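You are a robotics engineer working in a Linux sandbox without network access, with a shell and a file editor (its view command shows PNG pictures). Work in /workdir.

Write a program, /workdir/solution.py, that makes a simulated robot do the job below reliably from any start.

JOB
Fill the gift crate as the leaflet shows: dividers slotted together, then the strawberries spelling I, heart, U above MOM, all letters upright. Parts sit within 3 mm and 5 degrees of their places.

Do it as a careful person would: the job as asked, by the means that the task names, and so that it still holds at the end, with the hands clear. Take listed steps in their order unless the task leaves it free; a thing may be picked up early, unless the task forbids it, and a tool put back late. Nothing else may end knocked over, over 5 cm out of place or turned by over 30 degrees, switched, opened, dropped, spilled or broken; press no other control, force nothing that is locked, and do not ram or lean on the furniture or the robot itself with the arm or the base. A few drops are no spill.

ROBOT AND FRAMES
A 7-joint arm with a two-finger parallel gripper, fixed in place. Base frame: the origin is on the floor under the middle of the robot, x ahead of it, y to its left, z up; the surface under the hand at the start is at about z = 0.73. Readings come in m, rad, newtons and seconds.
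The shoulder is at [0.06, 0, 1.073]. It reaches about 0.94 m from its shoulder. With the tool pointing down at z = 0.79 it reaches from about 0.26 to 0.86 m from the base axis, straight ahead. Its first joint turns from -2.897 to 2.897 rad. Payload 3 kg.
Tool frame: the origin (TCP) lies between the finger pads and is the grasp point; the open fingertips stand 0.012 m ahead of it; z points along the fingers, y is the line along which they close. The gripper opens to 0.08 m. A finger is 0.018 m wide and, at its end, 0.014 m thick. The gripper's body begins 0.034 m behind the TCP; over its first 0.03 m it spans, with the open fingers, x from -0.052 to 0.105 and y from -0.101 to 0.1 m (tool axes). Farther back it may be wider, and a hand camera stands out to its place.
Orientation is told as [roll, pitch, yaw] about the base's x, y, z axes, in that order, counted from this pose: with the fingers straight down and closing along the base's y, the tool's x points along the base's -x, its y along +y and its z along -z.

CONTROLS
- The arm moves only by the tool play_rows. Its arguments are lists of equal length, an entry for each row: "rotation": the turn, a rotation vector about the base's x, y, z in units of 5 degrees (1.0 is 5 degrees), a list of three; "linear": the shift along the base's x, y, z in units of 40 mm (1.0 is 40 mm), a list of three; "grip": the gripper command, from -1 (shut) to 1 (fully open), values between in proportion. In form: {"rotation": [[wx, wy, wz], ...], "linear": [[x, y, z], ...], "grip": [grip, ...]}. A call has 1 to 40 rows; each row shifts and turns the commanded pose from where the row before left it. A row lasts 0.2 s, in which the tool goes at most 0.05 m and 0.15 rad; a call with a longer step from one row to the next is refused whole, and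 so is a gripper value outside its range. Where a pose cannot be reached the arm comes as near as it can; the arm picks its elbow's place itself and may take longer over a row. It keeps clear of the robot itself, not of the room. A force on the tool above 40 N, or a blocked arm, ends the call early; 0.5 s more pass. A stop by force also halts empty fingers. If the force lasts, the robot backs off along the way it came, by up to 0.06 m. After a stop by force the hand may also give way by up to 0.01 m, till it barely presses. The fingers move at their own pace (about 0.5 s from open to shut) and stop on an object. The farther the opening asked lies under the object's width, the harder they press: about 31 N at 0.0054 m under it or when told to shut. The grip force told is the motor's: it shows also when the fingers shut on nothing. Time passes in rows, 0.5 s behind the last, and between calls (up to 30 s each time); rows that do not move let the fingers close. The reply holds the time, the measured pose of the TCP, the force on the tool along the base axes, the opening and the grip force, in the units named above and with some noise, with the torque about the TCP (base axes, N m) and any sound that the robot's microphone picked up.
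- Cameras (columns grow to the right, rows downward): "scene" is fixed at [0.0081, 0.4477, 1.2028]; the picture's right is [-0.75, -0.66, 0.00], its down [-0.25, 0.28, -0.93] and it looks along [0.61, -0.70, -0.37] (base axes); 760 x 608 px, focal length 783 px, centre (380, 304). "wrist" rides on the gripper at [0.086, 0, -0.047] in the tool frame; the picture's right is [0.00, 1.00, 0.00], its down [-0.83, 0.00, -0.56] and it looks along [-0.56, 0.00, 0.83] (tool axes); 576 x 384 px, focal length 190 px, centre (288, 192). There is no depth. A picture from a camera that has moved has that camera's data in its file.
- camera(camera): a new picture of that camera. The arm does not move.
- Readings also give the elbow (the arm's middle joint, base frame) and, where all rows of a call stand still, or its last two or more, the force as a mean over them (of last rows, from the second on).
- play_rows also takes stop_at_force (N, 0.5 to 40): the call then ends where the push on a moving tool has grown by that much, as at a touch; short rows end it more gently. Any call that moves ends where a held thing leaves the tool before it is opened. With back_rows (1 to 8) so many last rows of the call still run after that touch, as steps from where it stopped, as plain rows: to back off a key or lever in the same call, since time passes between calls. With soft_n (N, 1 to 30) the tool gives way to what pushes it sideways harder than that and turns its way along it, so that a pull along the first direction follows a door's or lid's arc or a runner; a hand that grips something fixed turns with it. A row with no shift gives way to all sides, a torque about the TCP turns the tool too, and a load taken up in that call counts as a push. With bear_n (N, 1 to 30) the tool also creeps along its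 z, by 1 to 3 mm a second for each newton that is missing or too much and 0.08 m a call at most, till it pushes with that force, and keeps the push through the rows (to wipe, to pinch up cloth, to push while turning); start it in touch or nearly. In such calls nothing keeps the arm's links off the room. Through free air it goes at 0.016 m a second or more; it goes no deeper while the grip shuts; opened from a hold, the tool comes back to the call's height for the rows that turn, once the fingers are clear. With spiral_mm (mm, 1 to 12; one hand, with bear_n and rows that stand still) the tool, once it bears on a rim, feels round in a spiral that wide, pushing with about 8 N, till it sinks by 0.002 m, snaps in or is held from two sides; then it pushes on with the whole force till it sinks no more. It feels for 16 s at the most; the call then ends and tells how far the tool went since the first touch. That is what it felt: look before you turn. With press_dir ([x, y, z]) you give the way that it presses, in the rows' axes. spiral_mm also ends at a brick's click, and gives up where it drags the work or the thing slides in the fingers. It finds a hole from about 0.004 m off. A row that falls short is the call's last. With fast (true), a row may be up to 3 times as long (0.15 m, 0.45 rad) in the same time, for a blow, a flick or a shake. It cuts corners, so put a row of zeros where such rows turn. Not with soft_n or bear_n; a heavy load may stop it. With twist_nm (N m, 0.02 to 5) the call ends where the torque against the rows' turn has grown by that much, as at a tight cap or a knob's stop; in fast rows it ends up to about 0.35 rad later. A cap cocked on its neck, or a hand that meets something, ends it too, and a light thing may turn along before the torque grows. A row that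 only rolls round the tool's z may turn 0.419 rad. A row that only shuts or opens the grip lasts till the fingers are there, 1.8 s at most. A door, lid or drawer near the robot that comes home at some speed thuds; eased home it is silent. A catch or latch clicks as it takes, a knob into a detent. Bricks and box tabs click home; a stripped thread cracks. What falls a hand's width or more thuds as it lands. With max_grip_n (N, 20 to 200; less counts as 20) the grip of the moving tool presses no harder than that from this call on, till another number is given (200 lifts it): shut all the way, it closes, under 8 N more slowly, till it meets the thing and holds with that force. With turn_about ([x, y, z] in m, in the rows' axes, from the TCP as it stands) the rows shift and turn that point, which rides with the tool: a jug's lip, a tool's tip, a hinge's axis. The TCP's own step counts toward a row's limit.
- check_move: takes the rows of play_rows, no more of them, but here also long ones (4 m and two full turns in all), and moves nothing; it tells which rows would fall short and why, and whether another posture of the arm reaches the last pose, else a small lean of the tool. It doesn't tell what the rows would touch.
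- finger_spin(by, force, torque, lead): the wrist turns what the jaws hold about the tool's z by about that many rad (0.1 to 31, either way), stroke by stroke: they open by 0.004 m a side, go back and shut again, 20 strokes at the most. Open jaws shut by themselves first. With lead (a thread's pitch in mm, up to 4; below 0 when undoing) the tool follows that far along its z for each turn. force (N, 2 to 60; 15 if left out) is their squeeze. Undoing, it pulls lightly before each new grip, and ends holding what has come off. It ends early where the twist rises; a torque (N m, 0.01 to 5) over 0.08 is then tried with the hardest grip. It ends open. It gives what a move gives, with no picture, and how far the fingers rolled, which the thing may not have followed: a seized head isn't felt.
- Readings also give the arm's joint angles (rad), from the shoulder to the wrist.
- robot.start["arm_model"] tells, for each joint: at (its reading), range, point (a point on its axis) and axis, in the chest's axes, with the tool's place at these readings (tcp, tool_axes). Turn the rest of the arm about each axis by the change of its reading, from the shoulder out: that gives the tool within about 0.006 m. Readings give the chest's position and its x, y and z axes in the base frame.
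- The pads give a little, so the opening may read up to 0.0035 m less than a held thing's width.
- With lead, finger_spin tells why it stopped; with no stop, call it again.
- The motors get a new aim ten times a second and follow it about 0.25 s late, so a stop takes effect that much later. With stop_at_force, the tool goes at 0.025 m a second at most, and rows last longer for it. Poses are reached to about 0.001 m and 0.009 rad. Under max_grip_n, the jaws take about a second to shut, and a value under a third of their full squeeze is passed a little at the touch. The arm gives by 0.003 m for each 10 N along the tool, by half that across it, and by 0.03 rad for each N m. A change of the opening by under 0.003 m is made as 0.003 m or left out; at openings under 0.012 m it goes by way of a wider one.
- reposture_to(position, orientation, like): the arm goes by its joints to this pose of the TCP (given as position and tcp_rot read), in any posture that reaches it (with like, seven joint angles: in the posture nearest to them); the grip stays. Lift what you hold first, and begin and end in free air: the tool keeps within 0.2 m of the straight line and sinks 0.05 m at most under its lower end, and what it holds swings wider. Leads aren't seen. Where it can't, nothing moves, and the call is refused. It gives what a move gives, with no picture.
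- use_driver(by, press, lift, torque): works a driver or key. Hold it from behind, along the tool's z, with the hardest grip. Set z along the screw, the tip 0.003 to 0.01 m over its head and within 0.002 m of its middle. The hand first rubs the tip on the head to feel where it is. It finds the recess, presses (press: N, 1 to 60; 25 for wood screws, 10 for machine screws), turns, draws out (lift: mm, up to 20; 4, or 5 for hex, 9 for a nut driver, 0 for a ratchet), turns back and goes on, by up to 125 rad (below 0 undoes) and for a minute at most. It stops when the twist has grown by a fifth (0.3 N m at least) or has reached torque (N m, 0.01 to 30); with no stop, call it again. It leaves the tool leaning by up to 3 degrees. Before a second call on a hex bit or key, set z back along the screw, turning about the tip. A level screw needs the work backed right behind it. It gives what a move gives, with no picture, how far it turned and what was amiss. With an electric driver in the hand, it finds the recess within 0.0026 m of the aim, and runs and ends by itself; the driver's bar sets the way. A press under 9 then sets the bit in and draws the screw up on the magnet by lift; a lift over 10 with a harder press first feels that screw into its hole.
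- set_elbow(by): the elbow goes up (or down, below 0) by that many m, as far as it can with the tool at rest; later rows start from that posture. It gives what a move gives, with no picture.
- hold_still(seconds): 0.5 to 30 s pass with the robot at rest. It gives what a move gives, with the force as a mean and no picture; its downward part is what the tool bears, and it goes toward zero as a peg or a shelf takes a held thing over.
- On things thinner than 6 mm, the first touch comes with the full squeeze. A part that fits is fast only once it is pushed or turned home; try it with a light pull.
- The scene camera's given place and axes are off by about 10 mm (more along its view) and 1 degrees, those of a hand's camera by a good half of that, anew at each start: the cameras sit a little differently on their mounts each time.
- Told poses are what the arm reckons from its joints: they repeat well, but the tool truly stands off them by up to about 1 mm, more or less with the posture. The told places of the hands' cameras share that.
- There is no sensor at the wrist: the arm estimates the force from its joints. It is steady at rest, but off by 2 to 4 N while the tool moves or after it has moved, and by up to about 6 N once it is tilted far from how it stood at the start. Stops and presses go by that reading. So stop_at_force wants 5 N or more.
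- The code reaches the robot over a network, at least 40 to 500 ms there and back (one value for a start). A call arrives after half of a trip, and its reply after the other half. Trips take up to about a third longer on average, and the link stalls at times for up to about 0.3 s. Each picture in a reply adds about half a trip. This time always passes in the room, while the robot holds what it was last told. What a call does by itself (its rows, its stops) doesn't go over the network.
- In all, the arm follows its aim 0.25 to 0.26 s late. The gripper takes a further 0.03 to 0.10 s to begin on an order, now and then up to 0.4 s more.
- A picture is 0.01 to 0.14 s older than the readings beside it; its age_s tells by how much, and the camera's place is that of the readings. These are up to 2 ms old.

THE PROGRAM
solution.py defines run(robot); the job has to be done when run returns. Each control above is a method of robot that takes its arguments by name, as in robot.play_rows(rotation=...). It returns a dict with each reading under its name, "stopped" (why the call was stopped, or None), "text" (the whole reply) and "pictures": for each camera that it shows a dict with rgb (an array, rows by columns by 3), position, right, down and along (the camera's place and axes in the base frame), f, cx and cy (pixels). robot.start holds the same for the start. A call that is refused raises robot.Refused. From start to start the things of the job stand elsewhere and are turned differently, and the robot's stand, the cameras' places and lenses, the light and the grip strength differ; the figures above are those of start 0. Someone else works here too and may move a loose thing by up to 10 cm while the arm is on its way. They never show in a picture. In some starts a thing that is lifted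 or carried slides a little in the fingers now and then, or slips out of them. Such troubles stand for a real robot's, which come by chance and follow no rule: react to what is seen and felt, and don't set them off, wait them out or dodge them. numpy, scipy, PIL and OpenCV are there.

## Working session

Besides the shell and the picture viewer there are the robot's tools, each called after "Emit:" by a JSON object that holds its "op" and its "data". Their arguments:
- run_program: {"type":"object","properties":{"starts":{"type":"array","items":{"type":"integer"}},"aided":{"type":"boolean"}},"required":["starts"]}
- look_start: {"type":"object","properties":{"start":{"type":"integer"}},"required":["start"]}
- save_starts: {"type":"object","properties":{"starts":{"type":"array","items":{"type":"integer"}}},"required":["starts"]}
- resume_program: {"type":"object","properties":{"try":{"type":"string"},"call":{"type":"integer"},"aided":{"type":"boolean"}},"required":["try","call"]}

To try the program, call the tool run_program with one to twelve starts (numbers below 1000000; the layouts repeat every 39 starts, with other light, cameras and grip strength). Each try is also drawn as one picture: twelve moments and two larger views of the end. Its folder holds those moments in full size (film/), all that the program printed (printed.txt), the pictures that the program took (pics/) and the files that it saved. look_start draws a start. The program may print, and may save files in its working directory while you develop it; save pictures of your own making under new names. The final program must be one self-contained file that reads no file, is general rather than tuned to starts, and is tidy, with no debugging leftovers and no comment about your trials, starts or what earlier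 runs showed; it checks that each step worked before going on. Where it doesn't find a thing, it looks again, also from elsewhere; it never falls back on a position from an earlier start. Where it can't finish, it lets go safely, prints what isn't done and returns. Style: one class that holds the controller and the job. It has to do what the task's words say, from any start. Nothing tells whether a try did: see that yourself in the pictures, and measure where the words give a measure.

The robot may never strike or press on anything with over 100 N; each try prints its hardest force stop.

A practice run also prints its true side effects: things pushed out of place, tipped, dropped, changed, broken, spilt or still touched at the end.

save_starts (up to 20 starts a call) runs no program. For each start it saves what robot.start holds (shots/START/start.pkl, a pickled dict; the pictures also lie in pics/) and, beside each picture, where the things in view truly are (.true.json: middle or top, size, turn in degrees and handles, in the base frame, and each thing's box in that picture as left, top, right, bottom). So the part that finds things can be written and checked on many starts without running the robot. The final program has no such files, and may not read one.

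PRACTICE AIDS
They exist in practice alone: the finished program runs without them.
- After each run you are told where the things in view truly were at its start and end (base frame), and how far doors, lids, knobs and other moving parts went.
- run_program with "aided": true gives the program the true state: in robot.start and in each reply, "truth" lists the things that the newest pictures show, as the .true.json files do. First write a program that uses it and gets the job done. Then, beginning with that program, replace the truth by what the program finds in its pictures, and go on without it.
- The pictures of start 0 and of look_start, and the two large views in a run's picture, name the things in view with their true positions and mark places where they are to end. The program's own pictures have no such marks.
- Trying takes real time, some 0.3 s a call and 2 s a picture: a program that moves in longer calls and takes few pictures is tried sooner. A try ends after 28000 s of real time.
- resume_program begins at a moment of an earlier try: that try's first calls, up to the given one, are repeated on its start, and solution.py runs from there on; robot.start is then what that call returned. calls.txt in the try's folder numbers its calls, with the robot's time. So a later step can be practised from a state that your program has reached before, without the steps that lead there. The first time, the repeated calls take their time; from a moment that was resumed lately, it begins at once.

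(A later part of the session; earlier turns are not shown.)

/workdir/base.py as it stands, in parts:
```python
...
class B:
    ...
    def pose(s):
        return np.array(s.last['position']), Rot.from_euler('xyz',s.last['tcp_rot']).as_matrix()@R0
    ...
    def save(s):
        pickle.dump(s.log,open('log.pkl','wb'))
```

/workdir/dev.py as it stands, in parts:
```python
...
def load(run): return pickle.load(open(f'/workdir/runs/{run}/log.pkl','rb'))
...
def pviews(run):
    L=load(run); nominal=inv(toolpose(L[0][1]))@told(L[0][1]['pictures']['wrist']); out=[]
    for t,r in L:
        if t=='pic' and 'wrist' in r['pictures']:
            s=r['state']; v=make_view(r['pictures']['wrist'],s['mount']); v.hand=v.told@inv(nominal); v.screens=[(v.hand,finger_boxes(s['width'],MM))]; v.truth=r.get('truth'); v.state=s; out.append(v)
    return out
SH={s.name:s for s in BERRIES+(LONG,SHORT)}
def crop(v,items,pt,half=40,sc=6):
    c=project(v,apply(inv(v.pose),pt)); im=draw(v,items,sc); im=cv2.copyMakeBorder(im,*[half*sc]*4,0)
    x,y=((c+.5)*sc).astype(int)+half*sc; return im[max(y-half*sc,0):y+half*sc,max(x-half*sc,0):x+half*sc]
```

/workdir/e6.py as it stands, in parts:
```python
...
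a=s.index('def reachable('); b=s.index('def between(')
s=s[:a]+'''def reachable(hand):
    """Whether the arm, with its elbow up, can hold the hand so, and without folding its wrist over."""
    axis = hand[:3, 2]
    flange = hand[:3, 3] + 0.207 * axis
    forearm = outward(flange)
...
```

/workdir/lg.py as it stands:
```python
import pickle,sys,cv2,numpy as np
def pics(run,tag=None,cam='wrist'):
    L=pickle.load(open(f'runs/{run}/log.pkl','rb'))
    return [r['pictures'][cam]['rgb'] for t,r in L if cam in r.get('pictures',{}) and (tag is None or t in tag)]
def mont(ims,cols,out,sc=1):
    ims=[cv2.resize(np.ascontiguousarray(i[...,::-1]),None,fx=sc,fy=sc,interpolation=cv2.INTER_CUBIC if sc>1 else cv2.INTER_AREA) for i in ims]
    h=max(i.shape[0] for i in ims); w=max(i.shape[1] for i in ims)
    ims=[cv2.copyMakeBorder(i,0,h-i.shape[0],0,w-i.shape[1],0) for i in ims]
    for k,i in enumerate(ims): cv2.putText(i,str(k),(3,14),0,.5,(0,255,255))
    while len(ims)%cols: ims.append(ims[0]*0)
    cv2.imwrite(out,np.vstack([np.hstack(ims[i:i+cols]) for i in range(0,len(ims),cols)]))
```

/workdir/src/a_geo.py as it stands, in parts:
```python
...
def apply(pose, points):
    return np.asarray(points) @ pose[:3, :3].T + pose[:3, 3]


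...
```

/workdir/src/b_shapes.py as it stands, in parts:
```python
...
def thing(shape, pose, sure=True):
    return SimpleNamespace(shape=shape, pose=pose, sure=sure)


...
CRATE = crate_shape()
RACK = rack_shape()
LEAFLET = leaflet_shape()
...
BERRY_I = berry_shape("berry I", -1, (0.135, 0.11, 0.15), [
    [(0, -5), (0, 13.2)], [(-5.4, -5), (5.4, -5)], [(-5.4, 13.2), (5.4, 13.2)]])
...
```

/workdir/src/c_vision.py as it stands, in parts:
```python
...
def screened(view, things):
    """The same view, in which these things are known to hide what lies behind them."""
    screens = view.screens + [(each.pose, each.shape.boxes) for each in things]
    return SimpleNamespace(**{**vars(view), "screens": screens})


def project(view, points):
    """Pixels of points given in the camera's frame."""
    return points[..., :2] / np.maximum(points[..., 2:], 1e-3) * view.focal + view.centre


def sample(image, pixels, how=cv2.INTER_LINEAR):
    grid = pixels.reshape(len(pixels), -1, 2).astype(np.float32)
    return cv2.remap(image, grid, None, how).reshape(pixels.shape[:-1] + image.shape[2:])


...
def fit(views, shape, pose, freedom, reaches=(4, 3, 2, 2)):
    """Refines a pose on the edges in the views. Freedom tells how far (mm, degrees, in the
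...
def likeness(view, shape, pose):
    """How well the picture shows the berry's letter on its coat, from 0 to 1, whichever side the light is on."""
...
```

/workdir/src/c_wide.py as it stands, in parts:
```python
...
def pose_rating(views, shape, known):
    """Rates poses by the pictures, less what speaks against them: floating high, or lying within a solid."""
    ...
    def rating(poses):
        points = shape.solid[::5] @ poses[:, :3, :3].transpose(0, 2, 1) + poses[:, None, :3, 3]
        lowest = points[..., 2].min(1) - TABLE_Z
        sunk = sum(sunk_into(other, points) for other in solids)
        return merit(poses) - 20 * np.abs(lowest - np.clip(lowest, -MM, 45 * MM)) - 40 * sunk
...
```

```bash
cd /workdir && cat src/c_vision.py | sed -n 1,408p
```

```text
# ---------------------------------------------------------------- pictures

def make_view(picture, mount=np.eye(4)):
    """A picture with its camera; mount is the camera's true pose within its told one."""
    axes = np.array([picture[key] for key in ("right", "down", "along")], float).T
    told = frame(Rotation.from_matrix(axes).as_matrix(), picture["position"])
    image = np.asarray(picture["rgb"], np.float32)
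    logs = np.log(cv2.GaussianBlur(image, (0, 0), 0.7) + 10)
    chroma = logs[..., ::2] - logs[..., 1:2]
    green = (chroma.max(2) < -0.01) & (logs[..., 1] > 4)
    table = np.median(logs[green], axis=0) if green.sum() > 500 else np.median(logs, axis=(0, 1))
    return SimpleNamespace(
        image=image, light=logs.mean(2) - table.mean(), chroma=chroma - (table[::2] - table[1]),
        told=told, pose=told @ mount, focal=float(picture["f"]), screens=[], slopes={},
        centre=np.array([picture["cx"], picture["cy"]]) - 0.5, size=np.array(image.shape[1::-1]))


def screened(view, things):
    """The same view, in which these things are known to hide what lies behind them."""
    screens = view.screens + [(each.pose, each.shape.boxes) for each in things]
    return SimpleNamespace(**{**vars(view), "screens": screens})


def project(view, points):
    """Pixels of points given in the camera's frame."""
    return points[..., :2] / np.maximum(points[..., 2:], 1e-3) * view.focal + view.centre


def sample(image, pixels, how=cv2.INTER_LINEAR):
    grid = pixels.reshape(len(pixels), -1, 2).astype(np.float32)
    return cv2.remap(image, grid, None, how).reshape(pixels.shape[:-1] + image.shape[2:])


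def in_sight(view, pose, points):
    """Which of a thing's points are in the picture and behind none of the view's screens."""
    local = apply(inv(view.pose) @ pose, points)
    pixels = project(view, local)
    seen = (local[:, 2] > 0.02) & (pixels > 4).all(1) & (pixels < view.size - 5).all(1)
    for place, boxes in view.screens:
        back = inv(place)
        seen &= ~blocked(apply(back @ pose, points), (back @ view.pose)[:3, 3], boxes)
    return seen


def berry_edges(shape, camera):
    """The egg's outline, the cup's rim and foot, and both flanks of the letter's strokes, as this
    camera sees them."""
    local = apply(camera, shape.body)
    hull = cv2.convexHull((local[:, :2] / local[:, 2:]).astype(np.float32), returnPoints=False)
    ring = shape.body[hull[:, 0]]
    ring = np.vstack([ring, ring[:1]])
    eye = inv(camera)[:3, 3]
    arc = np.r_[0, np.cumsum(norm(np.diff(unit(ring - eye), axis=0), axis=1))]
    even = np.linspace(0, arc[-1], 64, endpoint=False)
    rings = [np.stack([np.interp(even, arc, ring[:, k]) for k in range(3)], -1),
             oval(CUP_RIM, CUP_HEIGHT, 44), oval(CUP_FOOT, 0, 32)]
    outline = np.vstack(rings)
    ahead = np.vstack([unit(np.roll(each, -1, 0) - np.roll(each, 1, 0)) for each in rings])
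    bare = ~behind_berry(outline, unit(eye - outline)) & (outline[:, 1] < 18.5 * MM)
    bare[:64] &= rings[0][:, 2] > CUP_HEIGHT
    bare[-32:] &= eye[2] < 0
    sight = unit(shape.points - eye)
    facing = (sight * shape.normals).sum(1) < -0.3
    stroke, direction = shape.points[facing], shape.directions[facing]
    aside = 1.2 * MM * unit(np.cross(direction, sight[facing]))
    points = np.vstack([outline[bare], stroke + aside, stroke - aside])
    directions = np.vstack([ahead[bare], direction, -direction])
    signs = np.r_[np.zeros(bare.sum()), np.full(2 * len(stroke), -shape.letter_sign)]
    free = norm(points[:, None] - shape.points, axis=2).min(1) > 1.1 * MM
    return points[free], directions[free], signs[free]


def visible_edges(view, shape, pose):
    """Edge points of a thing with their pixels, normals and the sign of the step in brightness
    along the normal (0 where either may be)."""
    camera = inv(view.pose) @ pose
    if shape.body is None:
        own = ~blocked(shape.points, inv(camera)[:3, 3], shape.boxes)
        points, directions, signs = shape.points[own], shape.directions[own], np.zeros(own.sum())
    else:
        points, directions, signs = berry_edges(shape, camera)
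    pixels = project(view, apply(camera, points))
    ahead = project(view, apply(camera, points + MM * directions)) - pixels
    scale = view.focal * MM / np.maximum(apply(camera, points)[:, 2], 1e-3)
    seen = in_sight(view, pose, points) & (norm(ahead, axis=1) > 0.15 * scale)
    return points[seen], pixels[seen], unit(ahead[seen, ::-1] * [1, -1]), signs[seen]


def match_edges(view, shape, pose, reach):
    """Looks for the picture's edges within reach (pixels) of the model's."""
    points, pixels, normals, signs = visible_edges(view, shape, pose)
    if not len(points):
        return SimpleNamespace(points=points, pixels=pixels, normals=normals, offsets=np.zeros(0), weights=np.zeros(0))
    steps = np.arange(-reach - 1, reach + 1.01, 0.5)
    tangents = normals[:, ::-1] * [1, -1]
    grid = (pixels[:, None, None] + steps[:, None, None] * normals[:, None, None]
            + np.array([[-1], [0], [1]]) * tangents[:, None, None])
    colours = sample(view.image, grid, cv2.INTER_CUBIC).mean(2)
    change = colours[:, 2:] - colours[:, :-2]
    strength = np.where(signs[:, None] == 0, norm(change, axis=2), signs[:, None] * change.sum(2) / 1.7)
    before, here, after = strength[:, :-2], strength[:, 1:-1], strength[:, 2:]
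    steps = steps[2:-2]
    merit = np.where((here > before) & (here >= after), here, 0) / (1 + (steps / (0.6 * reach)) ** 2)
    best = np.arange(len(points)), merit.argmax(1)
    bend = np.minimum(before[best] - 2 * here[best] + after[best], -1e-6)
    offsets = steps[best[1]] + np.clip(0.25 * (before[best] - after[best]) / bend, -0.5, 0.5)
    weights = np.clip((here[best] - 4) / 8, 0, 1) * (merit[best] > 0)
    return SimpleNamespace(points=points, pixels=pixels + offsets[:, None] * normals,
                           normals=normals, offsets=offsets, weights=weights)


def edge_equations(view, match, camera, softness):
    """Misfits of matched edges, their robust weights, and how they change with a twist of the
    thing and with a twist of the camera."""
    local = apply(camera, match.points)
    misfit = ((project(view, local) - match.pixels) * match.normals).sum(1)
    pull = np.c_[match.normals, -(match.normals * local[:, :2]).sum(1) / local[:, 2]]
    pull *= view.focal / local[:, 2:]
    own = pull @ camera[:3, :3]
    weights = match.weights / (1 + (misfit / softness) ** 2)
    return misfit, weights, np.c_[own, np.cross(match.points, own)], -np.c_[pull, np.cross(local, pull)]


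def fit(views, shape, pose, freedom, reaches=(4, 3, 2, 2)):
    """Refines a pose on the edges in the views. Freedom tells how far (mm, degrees, in the
    thing's axes) it is expected to lie from the given pose. The quality is the share of the
    model's edges that the pictures bear out."""
    prior = pose
    stiffness = np.diag(1 / (np.array(freedom) * [MM, MM, MM, DEG, DEG, DEG]) ** 2)
    for reach in reaches:
        matches = [match_edges(view, shape, pose, reach) for view in views]
        for _ in range(4):
            normal, drive = stiffness.copy(), -stiffness @ to_twist(inv(prior) @ pose)
            for view, match in zip(views, matches):
                misfit, weights, slope, _ = edge_equations(view, match, inv(view.pose) @ pose, reach / 4)
                normal += slope.T @ (slope * weights[:, None])
                drive -= slope.T @ (misfit * weights)
            pose = pose @ from_twist(np.linalg.solve(normal, drive))
    matches = [match_edges(view, shape, pose, 2) for view in views]
    good = np.concatenate([m.weights * (np.abs(m.offsets) < 0.9) for m in matches])
    points = np.vstack([m.points for m in matches])
    return SimpleNamespace(shape=shape, pose=pose, sure=True, view_count=len(views), matches=matches,
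                           points=points, good=good, quality=good.sum() / max(len(good), 30))


def slope_images(view, blur):
    """Slopes of the brightness and of the colour, as a vector and as a tensor, kept below one."""
    if blur not in view.slopes:
        smooth = cv2.GaussianBlur(np.dstack([view.light, view.chroma]), (0, 0), blur)
        gx, gy = (cv2.Sobel(smooth, cv2.CV_32F, *order) * blur / 8 for order in ((1, 0), (0, 1)))
        xx, xy, yy = (gx * gx).sum(2), (gx * gy).sum(2), (gy * gy).sum(2)
        size = xx + yy + 0.04 ** 2
        view.slopes[blur] = (np.dstack([gx[..., 0], gy[..., 0]]) / np.sqrt(size)[..., None],
                             np.dstack([xx - yy, 2 * xy]) / size[..., None])
    return view.slopes[blur]


def level_grid(radius, step):
    line = np.arange(-(radius // step), radius // step + 1) * step
    return np.array([(x, y, 0) for x in line for y in line if np.hypot(x, y) <= radius])


def search(view, shape, poses, radius, keep=1):
    """Shifts each pose over a level grid and returns those whose edges agree best."""
    distance = max((inv(view.pose) @ poses[0])[2, 3], 0.05)
    step = max(1.2 * distance / view.focal, radius / 12)
    vector, tensor = slope_images(view, 1.0 if step < 2 * distance / view.focal else 2.0)
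    shifts, ranked = level_grid(radius, step), []
    for pose in poses:
        points, _, normals, signs = visible_edges(view, shape, pose)
        if len(points) < 20:
            continue
        every = slice(None, None, 1 + len(points) // 150)
        points, (nx, ny), signs = points[every], normals[every].T, signs[every]
        pixels = project(view, apply(inv(view.pose) @ pose, points) + (shifts @ view.pose[:3, :3])[:, None])
        merit = (sample(tensor, pixels) * np.c_[nx * nx - ny * ny, 2 * nx * ny]).sum(2)
        if signs.any():
            merit = np.where(signs == 0, merit, signs * (sample(vector, pixels) * np.c_[nx, ny]).sum(2))
        merit = merit.sum(1) / (len(points) + 10)
        ranked.append((merit.max(), frame(None, shifts[merit.argmax()]) @ pose))
    return [pose for _, pose in sorted(ranked, key=lambda entry: -entry[0])[:keep]]


def from_above(view, image, z, step):
    """The image laid on the level plane at z within the arm's reach, and each cell's place."""
    x, y = np.meshgrid(np.arange(0.0, 1.05, step), np.arange(-0.95, 0.95, step), indexing="ij")
    places = np.dstack([x, y, 0 * x + z])
    local = apply(inv(view.pose), places)
    pixels = np.where(local[..., 2:] > 0.02, project(view, local), -9)
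    return sample(image, pixels), places


def disc_mean(image, radius):
    x, y = np.mgrid[-int(radius):int(radius) + 1, -int(radius):int(radius) + 1]
    disc = (np.hypot(x, y) <= radius).astype(np.float32)
    return cv2.filter2D(image, -1, disc / disc.sum())


def peaks(view, merit, places, least, spacing, count):
    """The places of the highest peaks that are in sight and about within the arm's reach."""
    high = (merit > least) & (norm(places[..., :2] - SHOULDER[:2], axis=2) < 0.97)
    places = places[high][np.argsort(-merit[high])]
    places, found = places[in_sight(view, np.eye(4), places)], []
    while len(found) < count and len(places):
        found.append(places[0])
        places = places[norm(places - places[0], axis=1) > spacing]
    return found


def woodness(view):
    return np.clip((view.chroma[..., 0] - view.chroma[..., 1] - 0.25) / 0.15, 0, 1)


def greenness(view):
    return np.clip((0.11 - view.chroma[..., 0]) / 0.05, 0, 1) * (view.chroma[..., 1] > -0.12)


def best_of(fits):
    return max(filter(None, fits), key=lambda found: found.quality, default=None)


def distinct(fits, spacing):
    """The fits from best to worst, without those that lie on a better one."""
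    kept = []
    for found in sorted(fits, key=lambda each: -each.quality):
        if all(apart(found.pose, other.pose) > spacing for other in kept):
            kept.append(found)
    return kept


def find_crate_near(view, pose, radius, calibrated=True):
    """Before the camera is calibrated, the crate may also seem to stand too high or too low."""
    heights = [0] if calibrated else np.arange(-20, 21, 4) * MM
    freedom = (30, 30, 0.5, 0.1, 0.1, 20) if calibrated else (30, 30, 10, 2, 2, 20)
    poses = [pose @ level(0, 0, z, yaw * DEG) for z in heights for yaw in (-2, 0, 2)]
    return best_of(fit([view], CRATE, start, freedom, (5, 3, 2, 2))
                   for start in search(view, CRATE, poses, radius, keep=1 if calibrated else 6))


def is_real_crate(view, found):
    """Unlike its pictures on the leaflet, the crate stands within reach, and its rim is wood. Most of it has
    to be in sight."""
    if not found or len(found.good) < 150 or norm(found.pose[:2, 3] - SHOULDER[:2]) > CRATE_REACH:
        return False
    top = found.points[found.points[:, 2] > CRATE_HEIGHT - MM]
    rim = top[(np.abs(top[:, :2]) > CRATE_HALF - MM).any(1)] * [0.94, 0.94, 1]
    return len(rim) > 20 and sample(woodness(view), project(view, apply(inv(view.pose) @ found.pose, rim))).mean() > 0.6


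def find_crate(view, calibrated=True):
    wood, places = from_above(view, woodness(view), TABLE_Z + CRATE_HEIGHT / 2, 5 * MM)
    merit = disc_mean(wood, 14) - 0.5 * disc_mean(wood, 30)
    merit *= norm(places[..., :2] - SHOULDER[:2], axis=2) < CRATE_REACH
    best = None
    for x, y, _ in peaks(view, merit, places, 0.3, 0.07, 5):
        poses = [level(x, y, TABLE_Z, yaw) for yaw in np.arange(0, 180, 4) * DEG]
        fits = [find_crate_near(view, start, 15 * MM, calibrated)
                for start in search(view, CRATE, poses, 30 * MM, keep=2)]
        best = best_of([best] + [found for found in fits if is_real_crate(view, found)])
        if best and best.quality > 0.85:
            break
    return best


def find_leaflet(view, near):
    """The leaflet's front edge has paper behind it, and bare table before it and at its ends."""
    along = np.linspace(-0.2, 0.2, 41)
    paper = [(x, 6 * MM, 10 * MM) for x in along]
    bare = [(x, -8 * MM, 0) for x in along] + [(x, y * MM, 0) for x in (-0.23, 0.23) for y in range(0, 30, 4)]
    paper += [(x, y * MM, 1.77 * y * MM) for x in (-0.204, 0.204) for y in range(8, 100, 8)]
    green = greenness(view)
    white = (1 - green) * (1 - woodness(view)) * (view.light > -0.15)
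    shifts, best = level_grid(0.2, 6 * MM), (0.55, None)
    for yaw in np.arange(-44, 45, 2) * DEG:
        pose = level(*near[:2], TABLE_Z, azimuth(near) - np.pi / 2 + yaw)
        merit = sum(sample(image, project(view, apply(inv(view.pose), apply(pose, points) + shifts[:, None]))).mean(1)
                    for image, points in ((white - green, paper), (green - white, bare))) / 2
        if merit.max() > best[0]:
            best = merit.max(), frame(None, shifts[merit.argmax()]) @ pose
    return best[1]


def find_divider_near(view, pose, radius):
    """An upright divider that stands about at this pose; its length tells which kind it is."""
    fits = {}
    for shape in (LONG, SHORT):
        for start in search(view, shape, [pose @ level(0, 0, 0, yaw * DEG) for yaw in (-2, 0, 2)], radius):
            fits[shape.name] = fit([view], shape, start, (10, 10, 0.5, 0.5, 0.3, 5), (3, 2, 2))
    found = fits.get(LONG.name)
    if found:
        ends = [found.good[side * found.points[:, 0] > SHORT.length / 2 + 3 * MM] for side in (1, -1)]
        if min(end.mean() if len(end) else 1 for end in ends) < 0.55:
            found = fits.get(SHORT.name)
    if not found or found.quality < 0.7:
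        return None
    top = [(x, 0, DIVIDER_HEIGHT - MM) for x in np.linspace(-0.45, 0.45, 15) * found.shape.length]
    chroma = sample(view.chroma, project(view, apply(inv(view.pose) @ found.pose, top)))
    return found if np.median(chroma[:, 0]) < SLAT_COLOUR[0] + 0.1 else None


def rack_slots(rack):
    return [thing(LONG, rack @ level(0, k * RACK_PITCH, RACK_TOP)) for k in (-1, 0, 1)]


def find_dividers_in(view, rack):
    slots = rack_slots(rack)
    fits = [find_divider_near(screened(view, [other for other in slots if other is not slot]), slot.pose, 8 * MM)
            for slot in slots]
    return [found for found in fits if found]


def find_rack(view, crate):
    wood, places = from_above(view, woodness(view), TABLE_Z + RACK_TOP, 5 * MM)
    wood *= (np.abs(apply(inv(crate), places)[..., :2]) > CRATE_HALF + 15 * MM).any(2)
    fits = []
    for x, y, _ in peaks(view, disc_mean(wood, 11) - 0.5 * disc_mean(wood, 26), places, 0.2, 0.06, 4):
        poses = [level(x, y, TABLE_Z, yaw) for yaw in np.arange(0, 180, 3) * DEG]
        fits += [fit([screened(view, rack_slots(start))], RACK, start, (30, 30, 0.5, 0.1, 0.1, 20), (5, 3, 2, 2))
                 for start in search(view, RACK, poses, 45 * MM, keep=3)]
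    return best_of(fits)


def colour_misfit(shape, chroma, light):
    """Squared distance from a berry's colour, in units of its usual spread."""
    spread = 0.045 + 0.09 * np.abs(shape.colour[:2])
    return (((chroma - shape.colour[:2]) / spread) ** 2).sum(-1) + ((light - shape.colour[2]) / 0.4) ** 2


def likeness(view, shape, pose):
    """How well the picture shows the berry's letter on its coat, from 0 to 1, whichever side the light is on."""
    camera = inv(view.pose) @ pose
    seen = [points[((unit(inv(camera)[:3, 3] - points) * normals).sum(1) > 0.35) & in_sight(view, pose, points)]
            for points, normals in ((shape.coat, shape.coat_normals), (shape.points, shape.normals))]
    if min(map(len, seen)) < 8:
        return 0.0
    pixels = [project(view, apply(camera, points)) for points in seen]
    lights = [sample(view.light, each) for each in pixels]
    terms = [np.c_[points, np.ones(len(points))] for points in seen]
    shading = np.linalg.lstsq(terms[0], lights[0], rcond=None)[0]
    coat, letter = (light - term @ shading for light, term in zip(lights, terms))
    even = (colour_misfit(shape, sample(view.chroma, pixels[0]), lights[0]) < 14) & (np.abs(coat) < 0.3)
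    contrast = np.clip(shape.letter_sign * (letter - coat[:, None]) / 0.25, -1, 1).mean()
    return max(contrast, 0) * min(1, even.mean() / 0.9)


def fit_berry(view, shape, pose):
    found = fit([view], shape, pose, (8, 8, 3, 2, 2, 15), (3, 2, 2, 2))
    found.quality *= likeness(view, shape, found.pose)
    return found


def find_berry_near(view, shape, place, radius):
    """An upright berry near this place, whichever way it is turned."""
    poses = [level(*place, yaw) for yaw in np.arange(0, 360, 10) * DEG]
    starts = [search(view, shape, poses[k:k + 6], radius) for k in range(0, 36, 6)]
    return best_of(fit_berry(view, shape, start[0]) for start in starts if start)


def roundness(view, z, step):
    """For each level place, how much of a berry-sized ring of edges lies around it."""
    colours, _ = from_above(view, np.dstack([view.light, 2 * view.chroma]), z, step)
    gx, gy = (cv2.Sobel(colours, cv2.CV_32F, *order) / 8 for order in ((1, 0), (0, 1)))
    xx, xy, yy = (gx * gx).sum(2), (gx * gy).sum(2), (gy * gy).sum(2)
    size = xx + yy + 0.05 ** 2
    y, x = np.mgrid[-12:13, -12:13]
    ring = np.exp(-((np.hypot(x, y) * step - 21 * MM) / (5 * MM)) ** 2)
    angle = 2 * np.arctan2(y, x)
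    return (cv2.filter2D((xx - yy) / size, -1, ring * np.cos(angle))
            + cv2.filter2D(2 * xy / size, -1, ring * np.sin(angle))) / ring.sum()


def find_berries(view, wanted):
    """The likeliest upright berries in the view, no more of each kind than are wanted."""
    z, step, berries = TABLE_Z + 2 * MM, 2.5 * MM, []
    rings = np.clip(roundness(view, z + BERRY_AXIS, step), 0, 0.4)
    for shape in BERRIES:
        count, fits = sum(each is shape for each in wanted), []
        likely = np.exp(-colour_misfit(shape, view.chroma, view.light) / 6).astype(np.float32)
        likely, places = from_above(view, likely, z + BERRY_AXIS, step)
        for x, y, _ in peaks(view, disc_mean(likely, 5.5) * rings, places, 0.03, 0.03, 6):
            if sum(found.quality > SURE for found in fits) >= count:
                break
            found = find_berry_near(view, shape, (x, y, z), 14 * MM)
            fits = distinct(fits + [found] * bool(found and found.quality > 0.3), 20 * MM)
        berries += fits[:count]
    return distinct(berries, 20 * MM)


def solve_mount(views, matches, crate):
    """The camera's mount and the crate's pose that explain all views of the crate at once, with
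    the worst view's misfit in pixels."""
    mount, start = np.eye(4), level(*crate[:2, 3], TABLE_Z, yaw_of(crate))
    stiffness = np.diag(1 / (np.array([6, 6, 6, 1, 1, 1, 50, 50, 0.3, 0.1, 0.1, 20])
                             * np.tile([MM, MM, MM, DEG, DEG, DEG], 2)) ** 2)
    for softness in (30, 10, 3, 1, 1, 0.5, 0.5, 0.5):
        normal, worst = stiffness.copy(), 0.0
        drive = -stiffness @ np.r_[to_twist(mount), to_twist(inv(start) @ crate)]
        for view, match in zip(views, matches):
            misfit, weights, own, camera = edge_equations(view, match, inv(view.told @ mount) @ crate, softness)
            slope = np.c_[camera, own]
            normal += slope.T @ (slope * weights[:, None])
            drive -= slope.T @ (misfit * weights)
            worst = max(worst, np.percentile(np.abs(misfit[match.weights > 0.5]), 70))
        step = np.linalg.solve(normal, drive)
        mount, crate = mount @ from_twist(step[:6]), crate @ from_twist(step[6:])
    return mount, crate, worst
```

```bash
cd /workdir && cat src/c_wide.py; cat dev.py
```

```text
# ---------------------------------------------------------------- parts that lie anyhow

def poses_from(rotations, middles, shape):
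    poses = np.tile(np.eye(4), (len(middles), 1, 1))
    poses[:, :3, :3] = rotations.as_matrix()
    poses[:, :3, 3] = middles - poses[:, :3, :3] @ shape.middle
    return poses


def middle_of(part):
    return apply(part.pose, part.shape.middle)


def pixels_of(view, poses, points):
    """Pixels of the points for each of many poses, and the eye's place in each pose's frame."""
    cameras = (inv(view.pose) @ poses).astype(np.float32)
    local = points.astype(np.float32) @ cameras[:, :3, :3].transpose(0, 2, 1) + cameras[:, None, :3, 3]
    return project(view, local), -np.einsum("nij,ni->nj", cameras[:, :3, :3], cameras[:, :3, 3])


def swarm(merit, shape, poses, spread):
    """The best pose that random steps from these lead to. The steps (mm, degrees) shrink from round
    to round, while the poorer poses are given up."""
    chance, spread = np.random.default_rng(len(poses)), np.array(spread) * [MM, MM, MM, DEG, DEG, DEG]
    merits = np.concatenate([merit(poses[k:k + 3000]) for k in range(0, len(poses), 3000)])
    for stage, count in enumerate((200, 150, 100, 60, 40, 25, 15, 10, 8)):
        best = np.argsort(-merits)[:count]
        brood = min(2400 // len(best), 100)
        steps = chance.normal(size=(len(best), brood, 6)) * chance.random((len(best), brood, 1))
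        steps *= spread * 0.85 ** stage
        steps[:, 0] = 0
        steps = steps.reshape(-1, 6)
        tried = np.repeat(poses[best], brood, 0) @ poses_from(Rotation.from_rotvec(steps[:, 3:]),
                                                              shape.middle + steps[:, :3], shape)
        merits = merit(tried).reshape(-1, brood)
        poses, merits = tried.reshape(-1, brood, 4, 4)[np.arange(len(best)), merits.argmax(1)], merits.max(1)
    return poses[np.argsort(-merits)]


def colour_odds(view, colour, spread):
    """From 1 where a pixel is far likelier on a thing of this colour than elsewhere in the picture, to -1."""
    colours, step = np.dstack([view.chroma, view.light]), np.array([0.04, 0.04, 0.15])
    cells = np.ravel_multi_index(np.clip(colours / step + 24, 0, 47).astype(int).transpose(2, 0, 1), (48,) * 3)
    usual = gaussian_filter(np.bincount(cells.ravel(), minlength=48 ** 3).reshape((48,) * 3) / cells.size, 0.8)
    usual = usual.ravel()[cells] / step.prod() + 0.05
    own = np.exp(-(((colours - colour) / spread) ** 2).sum(2) / 2) / (np.prod(spread) * (2 * np.pi) ** 1.5)
    return ((own - usual) / (own + usual)).astype(np.float32)


def covered(view, pose, hulls):
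    """The pixels that these convex clouds of points cover."""
    mask = np.zeros(view.light.shape, np.uint8)
    for points in hulls:
        local = apply(inv(view.pose) @ pose, points)
        if (local[:, 2] > 0.01).all():
            cv2.fillConvexPoly(mask, cv2.convexHull(np.round(project(view, local)).astype(np.int32)), 1)
    return mask > 0


def berry_merit(views, shape, known):
    """Rates poses by how well the berry's coat, cup, leaves and letter cover pixels that look so."""
    looks = []
    for view in views:
        coat = colour_odds(view, shape.colour - [0, 0, 0.2], np.r_[0.045 + 0.09 * np.abs(shape.colour[:2]), 0.45])
        cup, gap = colour_odds(view, CUP_COLOUR, (0.08, 0.06, 0.4)), colour_odds(view, GAP_COLOUR, (0.12, 0.09, 0.4))
        leaf = cv2.dilate(colour_odds(view, LEAF_COLOUR, (0.1, 0.2, 0.4)), np.ones((3, 3)))
        stroke = cv2.morphologyEx(shape.letter_sign * view.light, cv2.MORPH_TOPHAT, np.ones((9, 9)))
        stroke = cv2.dilate(np.clip(stroke / 0.3 - 1, 0, 1), np.ones((3, 3)))
        maps = np.array([np.maximum(coat, stroke - 0.6), cup, gap, leaf + 0.6, stroke - 0.4])
        for other in known:
            if other.shape.body is not None:
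                maps[:, covered(view, other.pose, [other.shape.solid])] = -0.4
        maps[:, covered(view, view.hand, corners_of(view.screens[0][1]))] = 0
        looks.append([cv2.GaussianBlur(each, (0, 0), 1.0) for each in maps])
    letter, normals = shape.points[::3], shape.normals[::3]

    def merit(poses):
        total = 0
        for view, maps in zip(views, looks):
            pixels, eyes = pixels_of(view, poses, np.vstack([shape.skin, letter]))
            towards = unit(eyes - shape.middle)
            shown = np.hstack([shape.shown[NEAREST_DIRECTION.query(towards)[1]],
                               0.35 / len(letter) * np.maximum(towards @ normals.T, 0)])
            kinds = np.r_[shape.kinds, [LETTER] * len(letter)]
            for kind, each in enumerate(maps):
                total += (sample(each, pixels[:, kinds == kind]) * shown[:, kinds == kind]).sum(1)
        return total / len(views)
    return merit


def known_edges(view, known):
    """The pixels that lie on the straight edges of known things, or on the leaflet."""
    mask = np.zeros(view.light.shape, np.uint8)
    for other in known:
        if other.shape is LEAFLET:
            mask |= covered(view, other.pose, corners_of(other.shape.boxes))
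        elif other.shape.body is None:
            _, pixels, normals, _ = visible_edges(view, other.shape, other.pose)
            ends = pixels[:, None] + np.array([[-4], [4]]) * (normals[:, None, ::-1] * [1, -1])
            cv2.polylines(mask, np.round(ends).astype(np.int32), False, 1, 2)
    return mask


def face_points(shape):
    x = shape.length / 2 - 5 * MM
    return np.array([(u, 0, v * DIVIDER_HEIGHT) for u in np.linspace(-x, x, 10) for v in (0.27, 0.73)])


def divider_merit(views, shape, known):
    """Rates poses by how well the slat's edges lie on edges that no known thing explains, and its faces on
    even, pale wood."""
    points, directions, faces, face = shape.points[::3], shape.directions[::3], shape.faces[::3], face_points(shape)
    maps = []
    for view in views:
        tensor = slope_images(view, 1.3)[1]
        pale = colour_odds(view, SLAT_COLOUR, (0.045, 0.06, 0.45)) - 0.5 * norm(tensor, axis=2)
        for other in known:
            if is_divider(other.shape) or other.shape is LEAFLET:
                pale[covered(view, other.pose, corners_of(other.shape.boxes))] = -0.3
        maps.append((tensor * (1 - 0.8 * known_edges(view, known)[..., None].astype(np.float32)), pale))

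    def merit(poses):
        total = 0
        for view, (tensor, pale) in zip(views, maps):
            pixels, eyes = pixels_of(view, poses, np.vstack([points, points + MM * directions, face]))
            pixels, ahead, inside = np.split(pixels, [len(points), 2 * len(points)], axis=1)
            facing = sum((eyes[:, None, k] - points[:, k]) * faces[:, k] > 0 for k in range(3)) > 0
            tx, ty = unit(ahead - pixels).transpose(2, 0, 1)
            along = (sample(tensor, pixels) * np.dstack([ty * ty - tx * tx, -2 * tx * ty])).sum(2)
            total += 0.7 * (along * facing).sum(1) / np.maximum(facing.sum(1), 1) + 0.3 * sample(pale, inside).mean(1)
        return total / len(views)
    return merit


def sunk_into(other, points):
    """How deep each cloud of points reaches into the other thing, beyond a millimetre."""
    local = apply(inv(other.pose), points).astype(np.float32)
    depth = 0
    for low, high in other.shape.boxes:
        inside = np.minimum(local - low, high - local)
        depth = np.maximum(depth, np.minimum(np.minimum(inside[..., 0], inside[..., 1]), inside[..., 2]).max(-1) - MM)
    return depth


def pose_rating(views, shape, known):
    """Rates poses by the pictures, less what speaks against them: floating high, or lying within a solid."""
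    merit = (divider_merit if is_divider(shape) else berry_merit)(views, shape, known)
    solids = [other for other in known if other.shape.body is None and other.shape is not LEAFLET]

    def rating(poses):
        points = shape.solid[::5] @ poses[:, :3, :3].transpose(0, 2, 1) + poses[:, None, :3, 3]
        lowest = points[..., 2].min(1) - TABLE_Z
        sunk = sum(sunk_into(other, points) for other in solids)
        return merit(poses) - 20 * np.abs(lowest - np.clip(lowest, -MM, 45 * MM)) - 40 * sunk
    return rating


def scattered(shape, near, radius):
    """Many poses, any way up, within the radius of a point."""
    chance, count = np.random.default_rng(0), 30000 if is_divider(shape) else 8000
    angle, distance = chance.uniform(0, 2 * np.pi, count), radius * np.sqrt(chance.random(count))
    middles = np.c_[near[0] + distance * np.cos(angle), near[1] + distance * np.sin(angle),
                    TABLE_Z + chance.uniform(2, 50, count) * MM]
    if is_divider(shape):
        angles = chance.uniform(-1, 1, (count, 3)) * [np.pi, 15 * DEG, np.pi]
        return poses_from(Rotation.from_euler("xyz", angles), middles, shape)
    return poses_from(Rotation.random(count, chance), middles, shape)


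def notch_contrast(views, shape, pose):
    """How much the places of a divider's notches differ from the wood beside them."""
    sides = np.unique(shape.notches * [1, 0, 1], axis=0)
    notches = np.c_[np.round(sides[:, 0] / SLOT_X) * SLOT_X, sides[:, 1:]]
    total = 0
    for view in views:
        camera = inv(view.pose) @ pose
        face_on = unit(inv(camera)[:3, 3] - notches)[:, 1]
        inside, beside = (sample(np.dstack([view.light, 2 * view.chroma]), project(view, apply(camera, points)))
                          for points in (notches, notches + 3.5 * (sides - notches)))
        total += np.mean(np.minimum(norm(inside - beside, axis=1), 0.5) * face_on ** 2 * in_sight(view, pose, notches))
    return total


def divider_judge(views, shape, known):
    """Fits a divider, and judges it by those of its edges that are its own and by whether its faces are wood."""
    masks, face = [known_edges(view, known) for view in views], face_points(shape)

    def judged(pose):
        found = fit(views, shape, pose, (4, 4, 4, 12, 12, 12), (5, 4, 3, 2, 2))
        own = np.concatenate([mask[tuple(np.clip(match.pixels.round(), 0, view.size - 1).astype(int).T[::-1])] == 0
                              for view, mask, match in zip(views, masks, found.matches)])
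        wood = np.concatenate([sample(woodness(view), project(view, apply(inv(view.pose) @ found.pose, face)))
                               [in_sight(view, found.pose, face)] for view in views])
        edges = found.good[own].sum() / max(own.sum(), 0.65 * len(own), 90)
        found.quality = edges * min(1, wood.sum() / max(len(wood), 10) / 0.7)
        found.sure = found.quality > 0.62
        return found
    return judged


def berry_judge(views, shape, rating):
    """Fits a berry, and judges it by its edges and its colours."""
    def judged(pose):
        found = fit(views, shape, pose, (4, 4, 4, 12, 12, 12), (5, 4, 3, 2, 2))
        edges, colours = found.quality, rating(found.pose[None])[0]
        found.quality = 0.65 * edges + 0.35 * colours
        found.sure = edges > 0.5 and colours > 0.2
        return found
    return judged


def find_anyhow(views, guess, known, radius):
    """The likeliest pose of a part within the radius of the guessed one, whichever way up it lies."""
    shape, divider = guess.shape, is_divider(guess.shape)
    rating = pose_rating(views, shape, known)
    views = [screened(view, known) for view in views]
    judged = divider_judge(views, shape, known) if divider else berry_judge(views, shape, rating)
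    found = judged(guess.pose)
    if found.quality < 0.72:
        spread = (25, 8, 8, 40, 8, 8) if divider else (8, 8, 8, 35, 35, 35)
        rough = swarm(rating, shape, scattered(shape, middle_of(guess), radius), spread)
        found = best_of([found] + [judged(pose) for pose in rough])
    if divider:
        flipped = found.pose @ frame(turn(x=np.pi), 2 * shape.middle)
        as_found, over = (notch_contrast(views, shape, pose) + 0.03 * pose[2, 2] for pose in (found.pose, flipped))
        if over > as_found:
            found = judged(flipped)
    return found
import glob,pickle,json,time
for f in sorted(glob.glob('/workdir/src/[a-z]_*.py')): exec(compile(open(f).read(),f,'exec'))
from lg import mont
np.set_printoptions(suppress=True,linewidth=200)
def load(run): return pickle.load(open(f'/workdir/runs/{run}/log.pkl','rb'))
def told(p): return make_view(p).told
def toolpose(r): return frame(Rotation.from_euler('xyz',r['tcp_rot']).as_matrix(),r['position'])
def wviews(L,tags,mount=np.eye(4),margin=6*MM):
    nominal=inv(toolpose(L[0][1]))@told(L[0][1]['pictures']['wrist']); out=[]; w=.08
    for t,r in L:
        w=r.get('grip_width',w)
        if t in tags and 'wrist' in r.get('pictures',{}):
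            v=make_view(r['pictures']['wrist'],mount); v.tool=v.told@inv(nominal); v.screens=[(v.tool,finger_boxes(w,margin))]; v.truth=r.get('truth'); v.w=w; out.append(v)
    return out
def tpose(t):
    T=level(*t['centre'][:2],t['foot_top_z'][0],t['yaw']*DEG)
    return T@level(0,-MM,0) if 'straw' in t['name'] else T
def draw(v,items,sc=2):
    im=cv2.resize(np.clip(255*(v.image/255)**.8,0,255).astype(np.uint8),None,fx=sc,fy=sc,interpolation=cv2.INTER_CUBIC)
    for shape,pose in items:
        m=match_edges(v,shape,pose,2)
        for q,n,o,w in zip(m.pixels,m.normals,m.offsets,m.weights):
            q=(q-o*n+.5)*sc-.5; cv2.circle(im,(int(q[0]*8),int(q[1]*8)),6,(0,255,0) if w>.5 and abs(o)<.9 else (255,0,255),-1,cv2.LINE_AA,3)
    return im
RUNS=['006_start%d'%i for i in (1,2,7,9,12,14,16,21,29,33)]
NAMES={'white':BERRY_I,'red':BERRY_HEART,'pink':BERRY_U,'brown':BERRY_M,'beige':BERRY_O,'long':LONG,'short':SHORT}
NS=SimpleNamespace
U=np.array([MM,MM,MM,DEG,DEG,DEG])
def pviews(run):
    L=load(run); nominal=inv(toolpose(L[0][1]))@told(L[0][1]['pictures']['wrist']); out=[]
    for t,r in L:
        if t=='pic' and 'wrist' in r['pictures']:
            s=r['state']; v=make_view(r['pictures']['wrist'],s['mount']); v.hand=v.told@inv(nominal); v.screens=[(v.hand,finger_boxes(s['width'],MM))]; v.truth=r.get('truth'); v.state=s; out.append(v)
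    return out
SH={s.name:s for s in BERRIES+(LONG,SHORT)}
def crop(v,items,pt,half=40,sc=6):
    c=project(v,apply(inv(v.pose),pt)); im=draw(v,items,sc); im=cv2.copyMakeBorder(im,*[half*sc]*4,0)
    x,y=((c+.5)*sc).astype(int)+half*sc; return im[max(y-half*sc,0):y+half*sc,max(x-half*sc,0):x+half*sc]
```

```bash
cd /workdir && cat > t25.py <<'E'
from dev import *
L=load('034_start144'); V=pviews('034_start144')
f=[r for t,r in L if t=='find' and r['pic']==37][0]
SH.update({'crate':CRATE,'rack':RACK,'leaflet':LEAFLET})
known=[thing(SH[n],p) for n,p in f['known']]; print([(n,(p[:3,3]*1e3).round()) for n,p in f['known']])
views=V[34:37]; rating=pose_rating(views,BERRY_I,known); sv=[screened(v,known) for v in views]
r=fit(sv,BERRY_I,f['pose'],(4,4,4,12,12,12),(5,4,3,2,2)); print(r.quality,rating(r.pose[None]),[likeness(v,BERRY_I,r.pose) for v in sv])
from PIL import Image
Image.fromarray(np.hstack([crop(v,[(BERRY_I,r.pose)],r.pose[:3,3]+[0,0,.02],50,4) for v in sv])).save('v/a.png')
for v in sv:
    px=project(v,apply(inv(v.pose)@r.pose,BERRY_I.coat[BERRY_I.coat[:,2]>.03])); print(np.median(sample(v.chroma,px),0),np.median(sample(v.light,px)))
E
python t25.py
```

```text
[('crate', array([639., -22., 730.])), ('rack', array([624., 206., 730.])), ('long divider', array([639., -22., 736.])), ('short divider', array([652.,   3., 736.])), ('short divider', array([626., -47., 736.])), ('berry U', array([ 686., -232.,  734.])), ('berry O', array([ 713., -377.,  732.])), ('berry M', array([ 689., -302.,  735.])), ('berry heart', array([ 605., -235.,  733.])), ('berry M', array([ 609., -306.,  735.]))]
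0.7455355426811964 [0.07087223] [np.float64(1.0), np.float64(0.42524005486968447), np.float64(1.0)]
[0.01553437 0.10204565] 0.23408149
[-0.08663084  0.17428577] 0.31128925
[-0.02849556  0.11939678] 0.22243994
```

View /workdir/v/a.png

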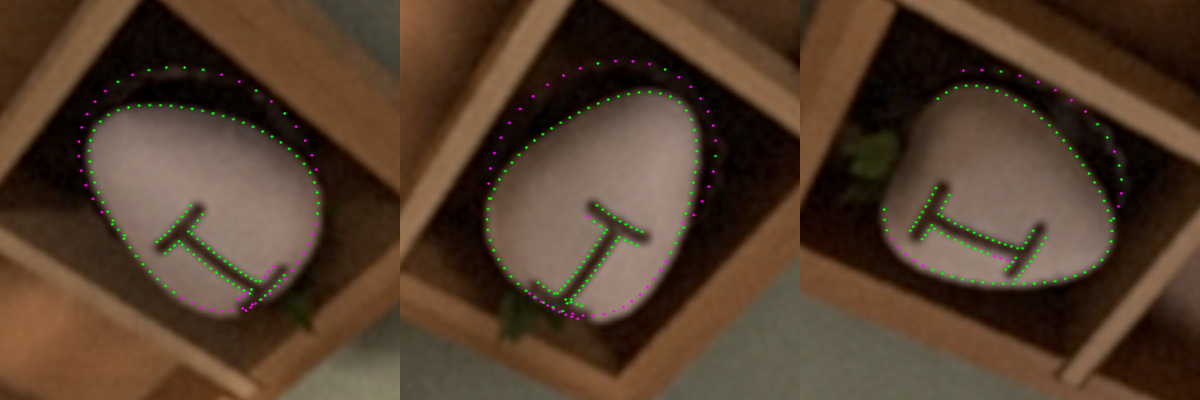

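```bash
cd /workdir && cat > t26.py <<'E'
from dev import *
import sys
for run in sys.argv[1:]:
    L=load(run); out=[]
    for t,r in L:
        if t=='pic':
            image=np.asarray(r['pictures']['wrist']['rgb'],np.float32); logs=np.log(cv2.GaussianBlur(image,(0,0),0.7)+10); ch=logs[...,::2]-logs[...,1:2]
            green=(ch.max(2)<-0.01)&(logs[...,1]>4); tb=np.median(logs[green],axis=0) if green.sum()>500 else np.median(logs,axis=(0,1))
            out.append([green.sum()/1000,tb[0]-tb[1],tb[2]-tb[1],tb.mean()])
    out=np.array(out); print(run,'n',np.percentile(out[:,0],[0,10,50,100]).round(1),'r',np.percentile(out[:,1],[0,10,50,90,100]).round(3),'b',np.percentile(out[:,2],[0,10,50,90,100]).round(2),'l',np.percentile(out[:,3],[0,10,50,90,100]).round(2))
E
python t26.py $(ls runs | grep '^03[014]_' )
```

```text
030_start118 n [104.1 104.9 112.2 126.3] r [-0.153 -0.152 -0.135 -0.119 -0.117] b [-0.1  -0.1  -0.08 -0.07 -0.07] l [4.77 4.84 4.9  4.97 5.04]
030_start119 n [ 67.1  82.8 111.3 150.6] r [-0.08  -0.069 -0.063 -0.056 -0.054] b [-0.19 -0.17 -0.15 -0.13 -0.12] l [4.79 4.95 5.04 5.12 5.19]
030_start120 n [ 21.5  51.4  76.2 122.3] r [-0.055 -0.048 -0.021 -0.017 -0.015] b [-0.22 -0.2  -0.19 -0.14 -0.13] l [4.42 4.51 4.92 5.06 5.11]
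030_start121 n [ 50.8  69.5 110.  171.9] r [-0.105 -0.082 -0.071 -0.065 -0.048] b [-0.18 -0.16 -0.14 -0.12 -0.09] l [4.69 4.95 5.09 5.16 5.23]
030_start122 n [ 4.4 22.7 65.7 81.8] r [-0.082 -0.081 -0.077 -0.065 -0.063] b [-0.15 -0.15 -0.14 -0.13 -0.12] l [4.79 4.92 4.98 5.03 5.11]
030_start123 n [ 70.5  87.1 120.2 154.4] r [-0.111 -0.105 -0.097 -0.085 -0.072] b [-0.14 -0.12 -0.1  -0.09 -0.08] l [4.55 4.67 4.77 4.86 4.91]
030_start124 n [ 49.   81.5 116.7 163.2] r [-0.117 -0.101 -0.093 -0.078 -0.071] b [-0.13 -0.11 -0.1  -0.08 -0.06] l [4.45 4.59 4.77 4.86 4.91]
030_start125 n [ 64.7  85.5 119.9 153.3] r [-0.072 -0.062 -0.054 -0.048 -0.044] b [-0.18 -0.16 -0.15 -0.13 -0.12] l [4.77 4.89 4.99 5.06 5.1 ]
030_start126 n [ 39.7  62.4 111.3 150.9] r [-0.091 -0.085 -0.079 -0.076 -0.07 ] b [-0.1  -0.09 -0.07 -0.06 -0.05] l [4.65 4.92 5.03 5.12 5.15]
030_start127 n [ 11.2  58.7  92.3 144.4] r [-0.064 -0.042 -0.021 -0.018 -0.016] b [-0.2  -0.19 -0.16 -0.12 -0.11] l [4.38 4.54 4.88 5.03 5.11]
030_start128 n [ 69.3  85.6 118.7 160.2] r [-0.073 -0.07  -0.065 -0.059 -0.057] b [-0.16 -0.15 -0.13 -0.12 -0.12] l [4.76 4.83 4.96 5.05 5.1 ]
030_start129 n [ 37.8  77.5 113.2 174.8] r [-0.078 -0.072 -0.049 -0.037 -0.03 ] b [-0.22 -0.2  -0.19 -0.14 -0.13] l [4.62 4.74 4.91 5.   5.1 ]
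031_start118 n [ 76.  106.  135.7 173.5] r [-0.152 -0.145 -0.139 -0.129 -0.117] b [-0.11 -0.1  -0.09 -0.07 -0.05] l [4.54 4.81 4.92 5.01 5.11]
031_start122 n [ 48.2  72.5  98.2 168.9] r [-0.094 -0.075 -0.065 -0.056 -0.037] b [-0.17 -0.16 -0.14 -0.12 -0.09] l [4.61 4.76 4.93 5.02 5.07]
031_start129 n [ 37.1  69.2 110.3 174.1] r [-0.086 -0.058 -0.048 -0.037 -0.032] b [-0.22 -0.2  -0.19 -0.17 -0.13] l [4.66 4.81 4.93 5.01 5.06]
031_start130 n [ 1.1 16.8 44.4 96.2] r [-0.028 -0.024 -0.017 -0.014 -0.013] b [-0.24 -0.22 -0.19 -0.18 -0.16] l [4.38 4.56 4.69 4.85 4.89]
031_start131 n [ 44.5  69.4 108.9 173.4] r [-0.112 -0.096 -0.09  -0.08  -0.074] b [-0.17 -0.14 -0.12 -0.1  -0.09] l [4.74 4.83 4.94 5.05 5.07]
031_start132 n [ 58.7  77.8 114.4 161.8] r [-0.117 -0.111 -0.103 -0.096 -0.083] b [-0.19 -0.16 -0.15 -0.14 -0.12] l [4.59 4.91 4.97 5.05 5.11]
031_start133 n [ 63.8  81.9 118.  160.7] r [-0.101 -0.07  -0.064 -0.057 -0.052] b [-0.18 -0.17 -0.16 -0.14 -0.11] l [4.56 4.82 4.94 5.03 5.13]
031_start134 n [ 38.1  74.2 111.9 181.1] r [-0.14  -0.133 -0.124 -0.115 -0.079] b [-0.1  -0.09 -0.07 -0.06 -0.04] l [4.54 4.66 4.77 4.87 4.95]
031_start135 n [ 55.9  80.6 109.9 150.3] r [-0.109 -0.095 -0.088 -0.083 -0.075] b [-0.16 -0.15 -0.14 -0.12 -0.11] l [4.74 4.87 4.98 5.08 5.12]
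031_start136 n [ 47.4  68.5 103.7 163.6] r [-0.068 -0.042 -0.038 -0.032 -0.025] b [-0.19 -0.18 -0.16 -0.15 -0.11] l [4.49 4.83 4.94 5.02 5.14]
031_start137 n [ 58.7  79.2 118.  149.7] r [-0.087 -0.077 -0.072 -0.067 -0.06 ] b [-0.17 -0.15 -0.14 -0.13 -0.11] l [4.71 4.88 4.98 5.05 5.1 ]
031_start138 n [ 53.2  85.7 122.3 156.9] r [-0.081 -0.077 -0.07  -0.06  -0.051] b [-0.22 -0.2  -0.19 -0.18 -0.16] l [4.53 4.64 4.75 4.83 4.88]
034_start114 n [ 62.4  86.2 120.5 156.7] r [-0.098 -0.081 -0.071 -0.062 -0.046] b [-0.18 -0.17 -0.15 -0.13 -0.07] l [4.66 4.98 5.07 5.14 5.18]
034_start119 n [ 56.1  78.1 109.  150.2] r [-0.082 -0.069 -0.063 -0.056 -0.054] b [-0.19 -0.18 -0.15 -0.13 -0.12] l [4.71 4.92 5.04 5.12 5.16]
034_start134 n [ 39.9  57.7 104.7 182.3] r [-0.14  -0.132 -0.124 -0.113 -0.084] b [-0.1  -0.1  -0.07 -0.06 -0.04] l [4.52 4.65 4.79 4.9  4.97]
034_start139 n [ 42.4  65.8  92.3 151.7] r [-0.051 -0.032 -0.027 -0.022 -0.019] b [-0.23 -0.22 -0.2  -0.18 -0.16] l [4.48 4.8  4.93 5.01 5.09]
034_start140 n [ 53.8  78.2 103.1 142.4] r [-0.052 -0.042 -0.035 -0.028 -0.024] b [-0.18 -0.17 -0.15 -0.14 -0.13] l [4.55 4.92 5.04 5.12 5.18]
034_start141 n [ 59.6  79.8 109.6 151.2] r [-0.097 -0.054 -0.046 -0.04  -0.036] b [-0.24 -0.23 -0.21 -0.19 -0.14] l [4.51 4.82 4.96 5.05 5.12]
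034_start142 n [ 52.4  78.5 107.9 161.8] r [-0.095 -0.069 -0.061 -0.055 -0.047] b [-0.19 -0.18 -0.16 -0.14 -0.09] l [4.53 4.76 4.91 4.98 5.04]
034_start143 n [ 66.3  85.6 114.2 174.6] r [-0.138 -0.118 -0.11  -0.098 -0.071] b [-0.14 -0.12 -0.1  -0.09 -0.05] l [4.51 4.58 4.76 4.86 4.94]
034_start144 n [0. 0. 0. 0.] r [0.098 0.148 0.208 0.266 0.395] b [-0.44 -0.31 -0.24 -0.22 -0.18] l [4.04 4.34 4.46 4.56 4.67]
034_start145 n [ 62.   86.6 122.4 150.8] r [-0.103 -0.064 -0.056 -0.05  -0.042] b [-0.17 -0.13 -0.13 -0.12 -0.08] l [4.59 4.98 5.08 5.15 5.22]
034_start146 n [ 29.4  68.6 104.9 168.5] r [-0.104 -0.099 -0.089 -0.08  -0.067] b [-0.18 -0.16 -0.14 -0.13 -0.08] l [4.56 4.69 4.82 4.89 4.96]
034_start147 n [ 52.5  76.5 121.9 173.7] r [-0.124 -0.107 -0.101 -0.095 -0.086] b [-0.15 -0.14 -0.12 -0.11 -0.1 ] l [4.61 4.82 4.96 5.07 5.12]
```

```bash
cd /workdir && python -c "
from dev import *
from PIL import Image
V=pviews('034_start144')
Image.fromarray(np.vstack([np.hstack([V[k].image for k in ks]) for ks in ((0,1,9),(34,35,36))]).astype(np.uint8)).save('v/a.png')"
```

```text
(no output)
```

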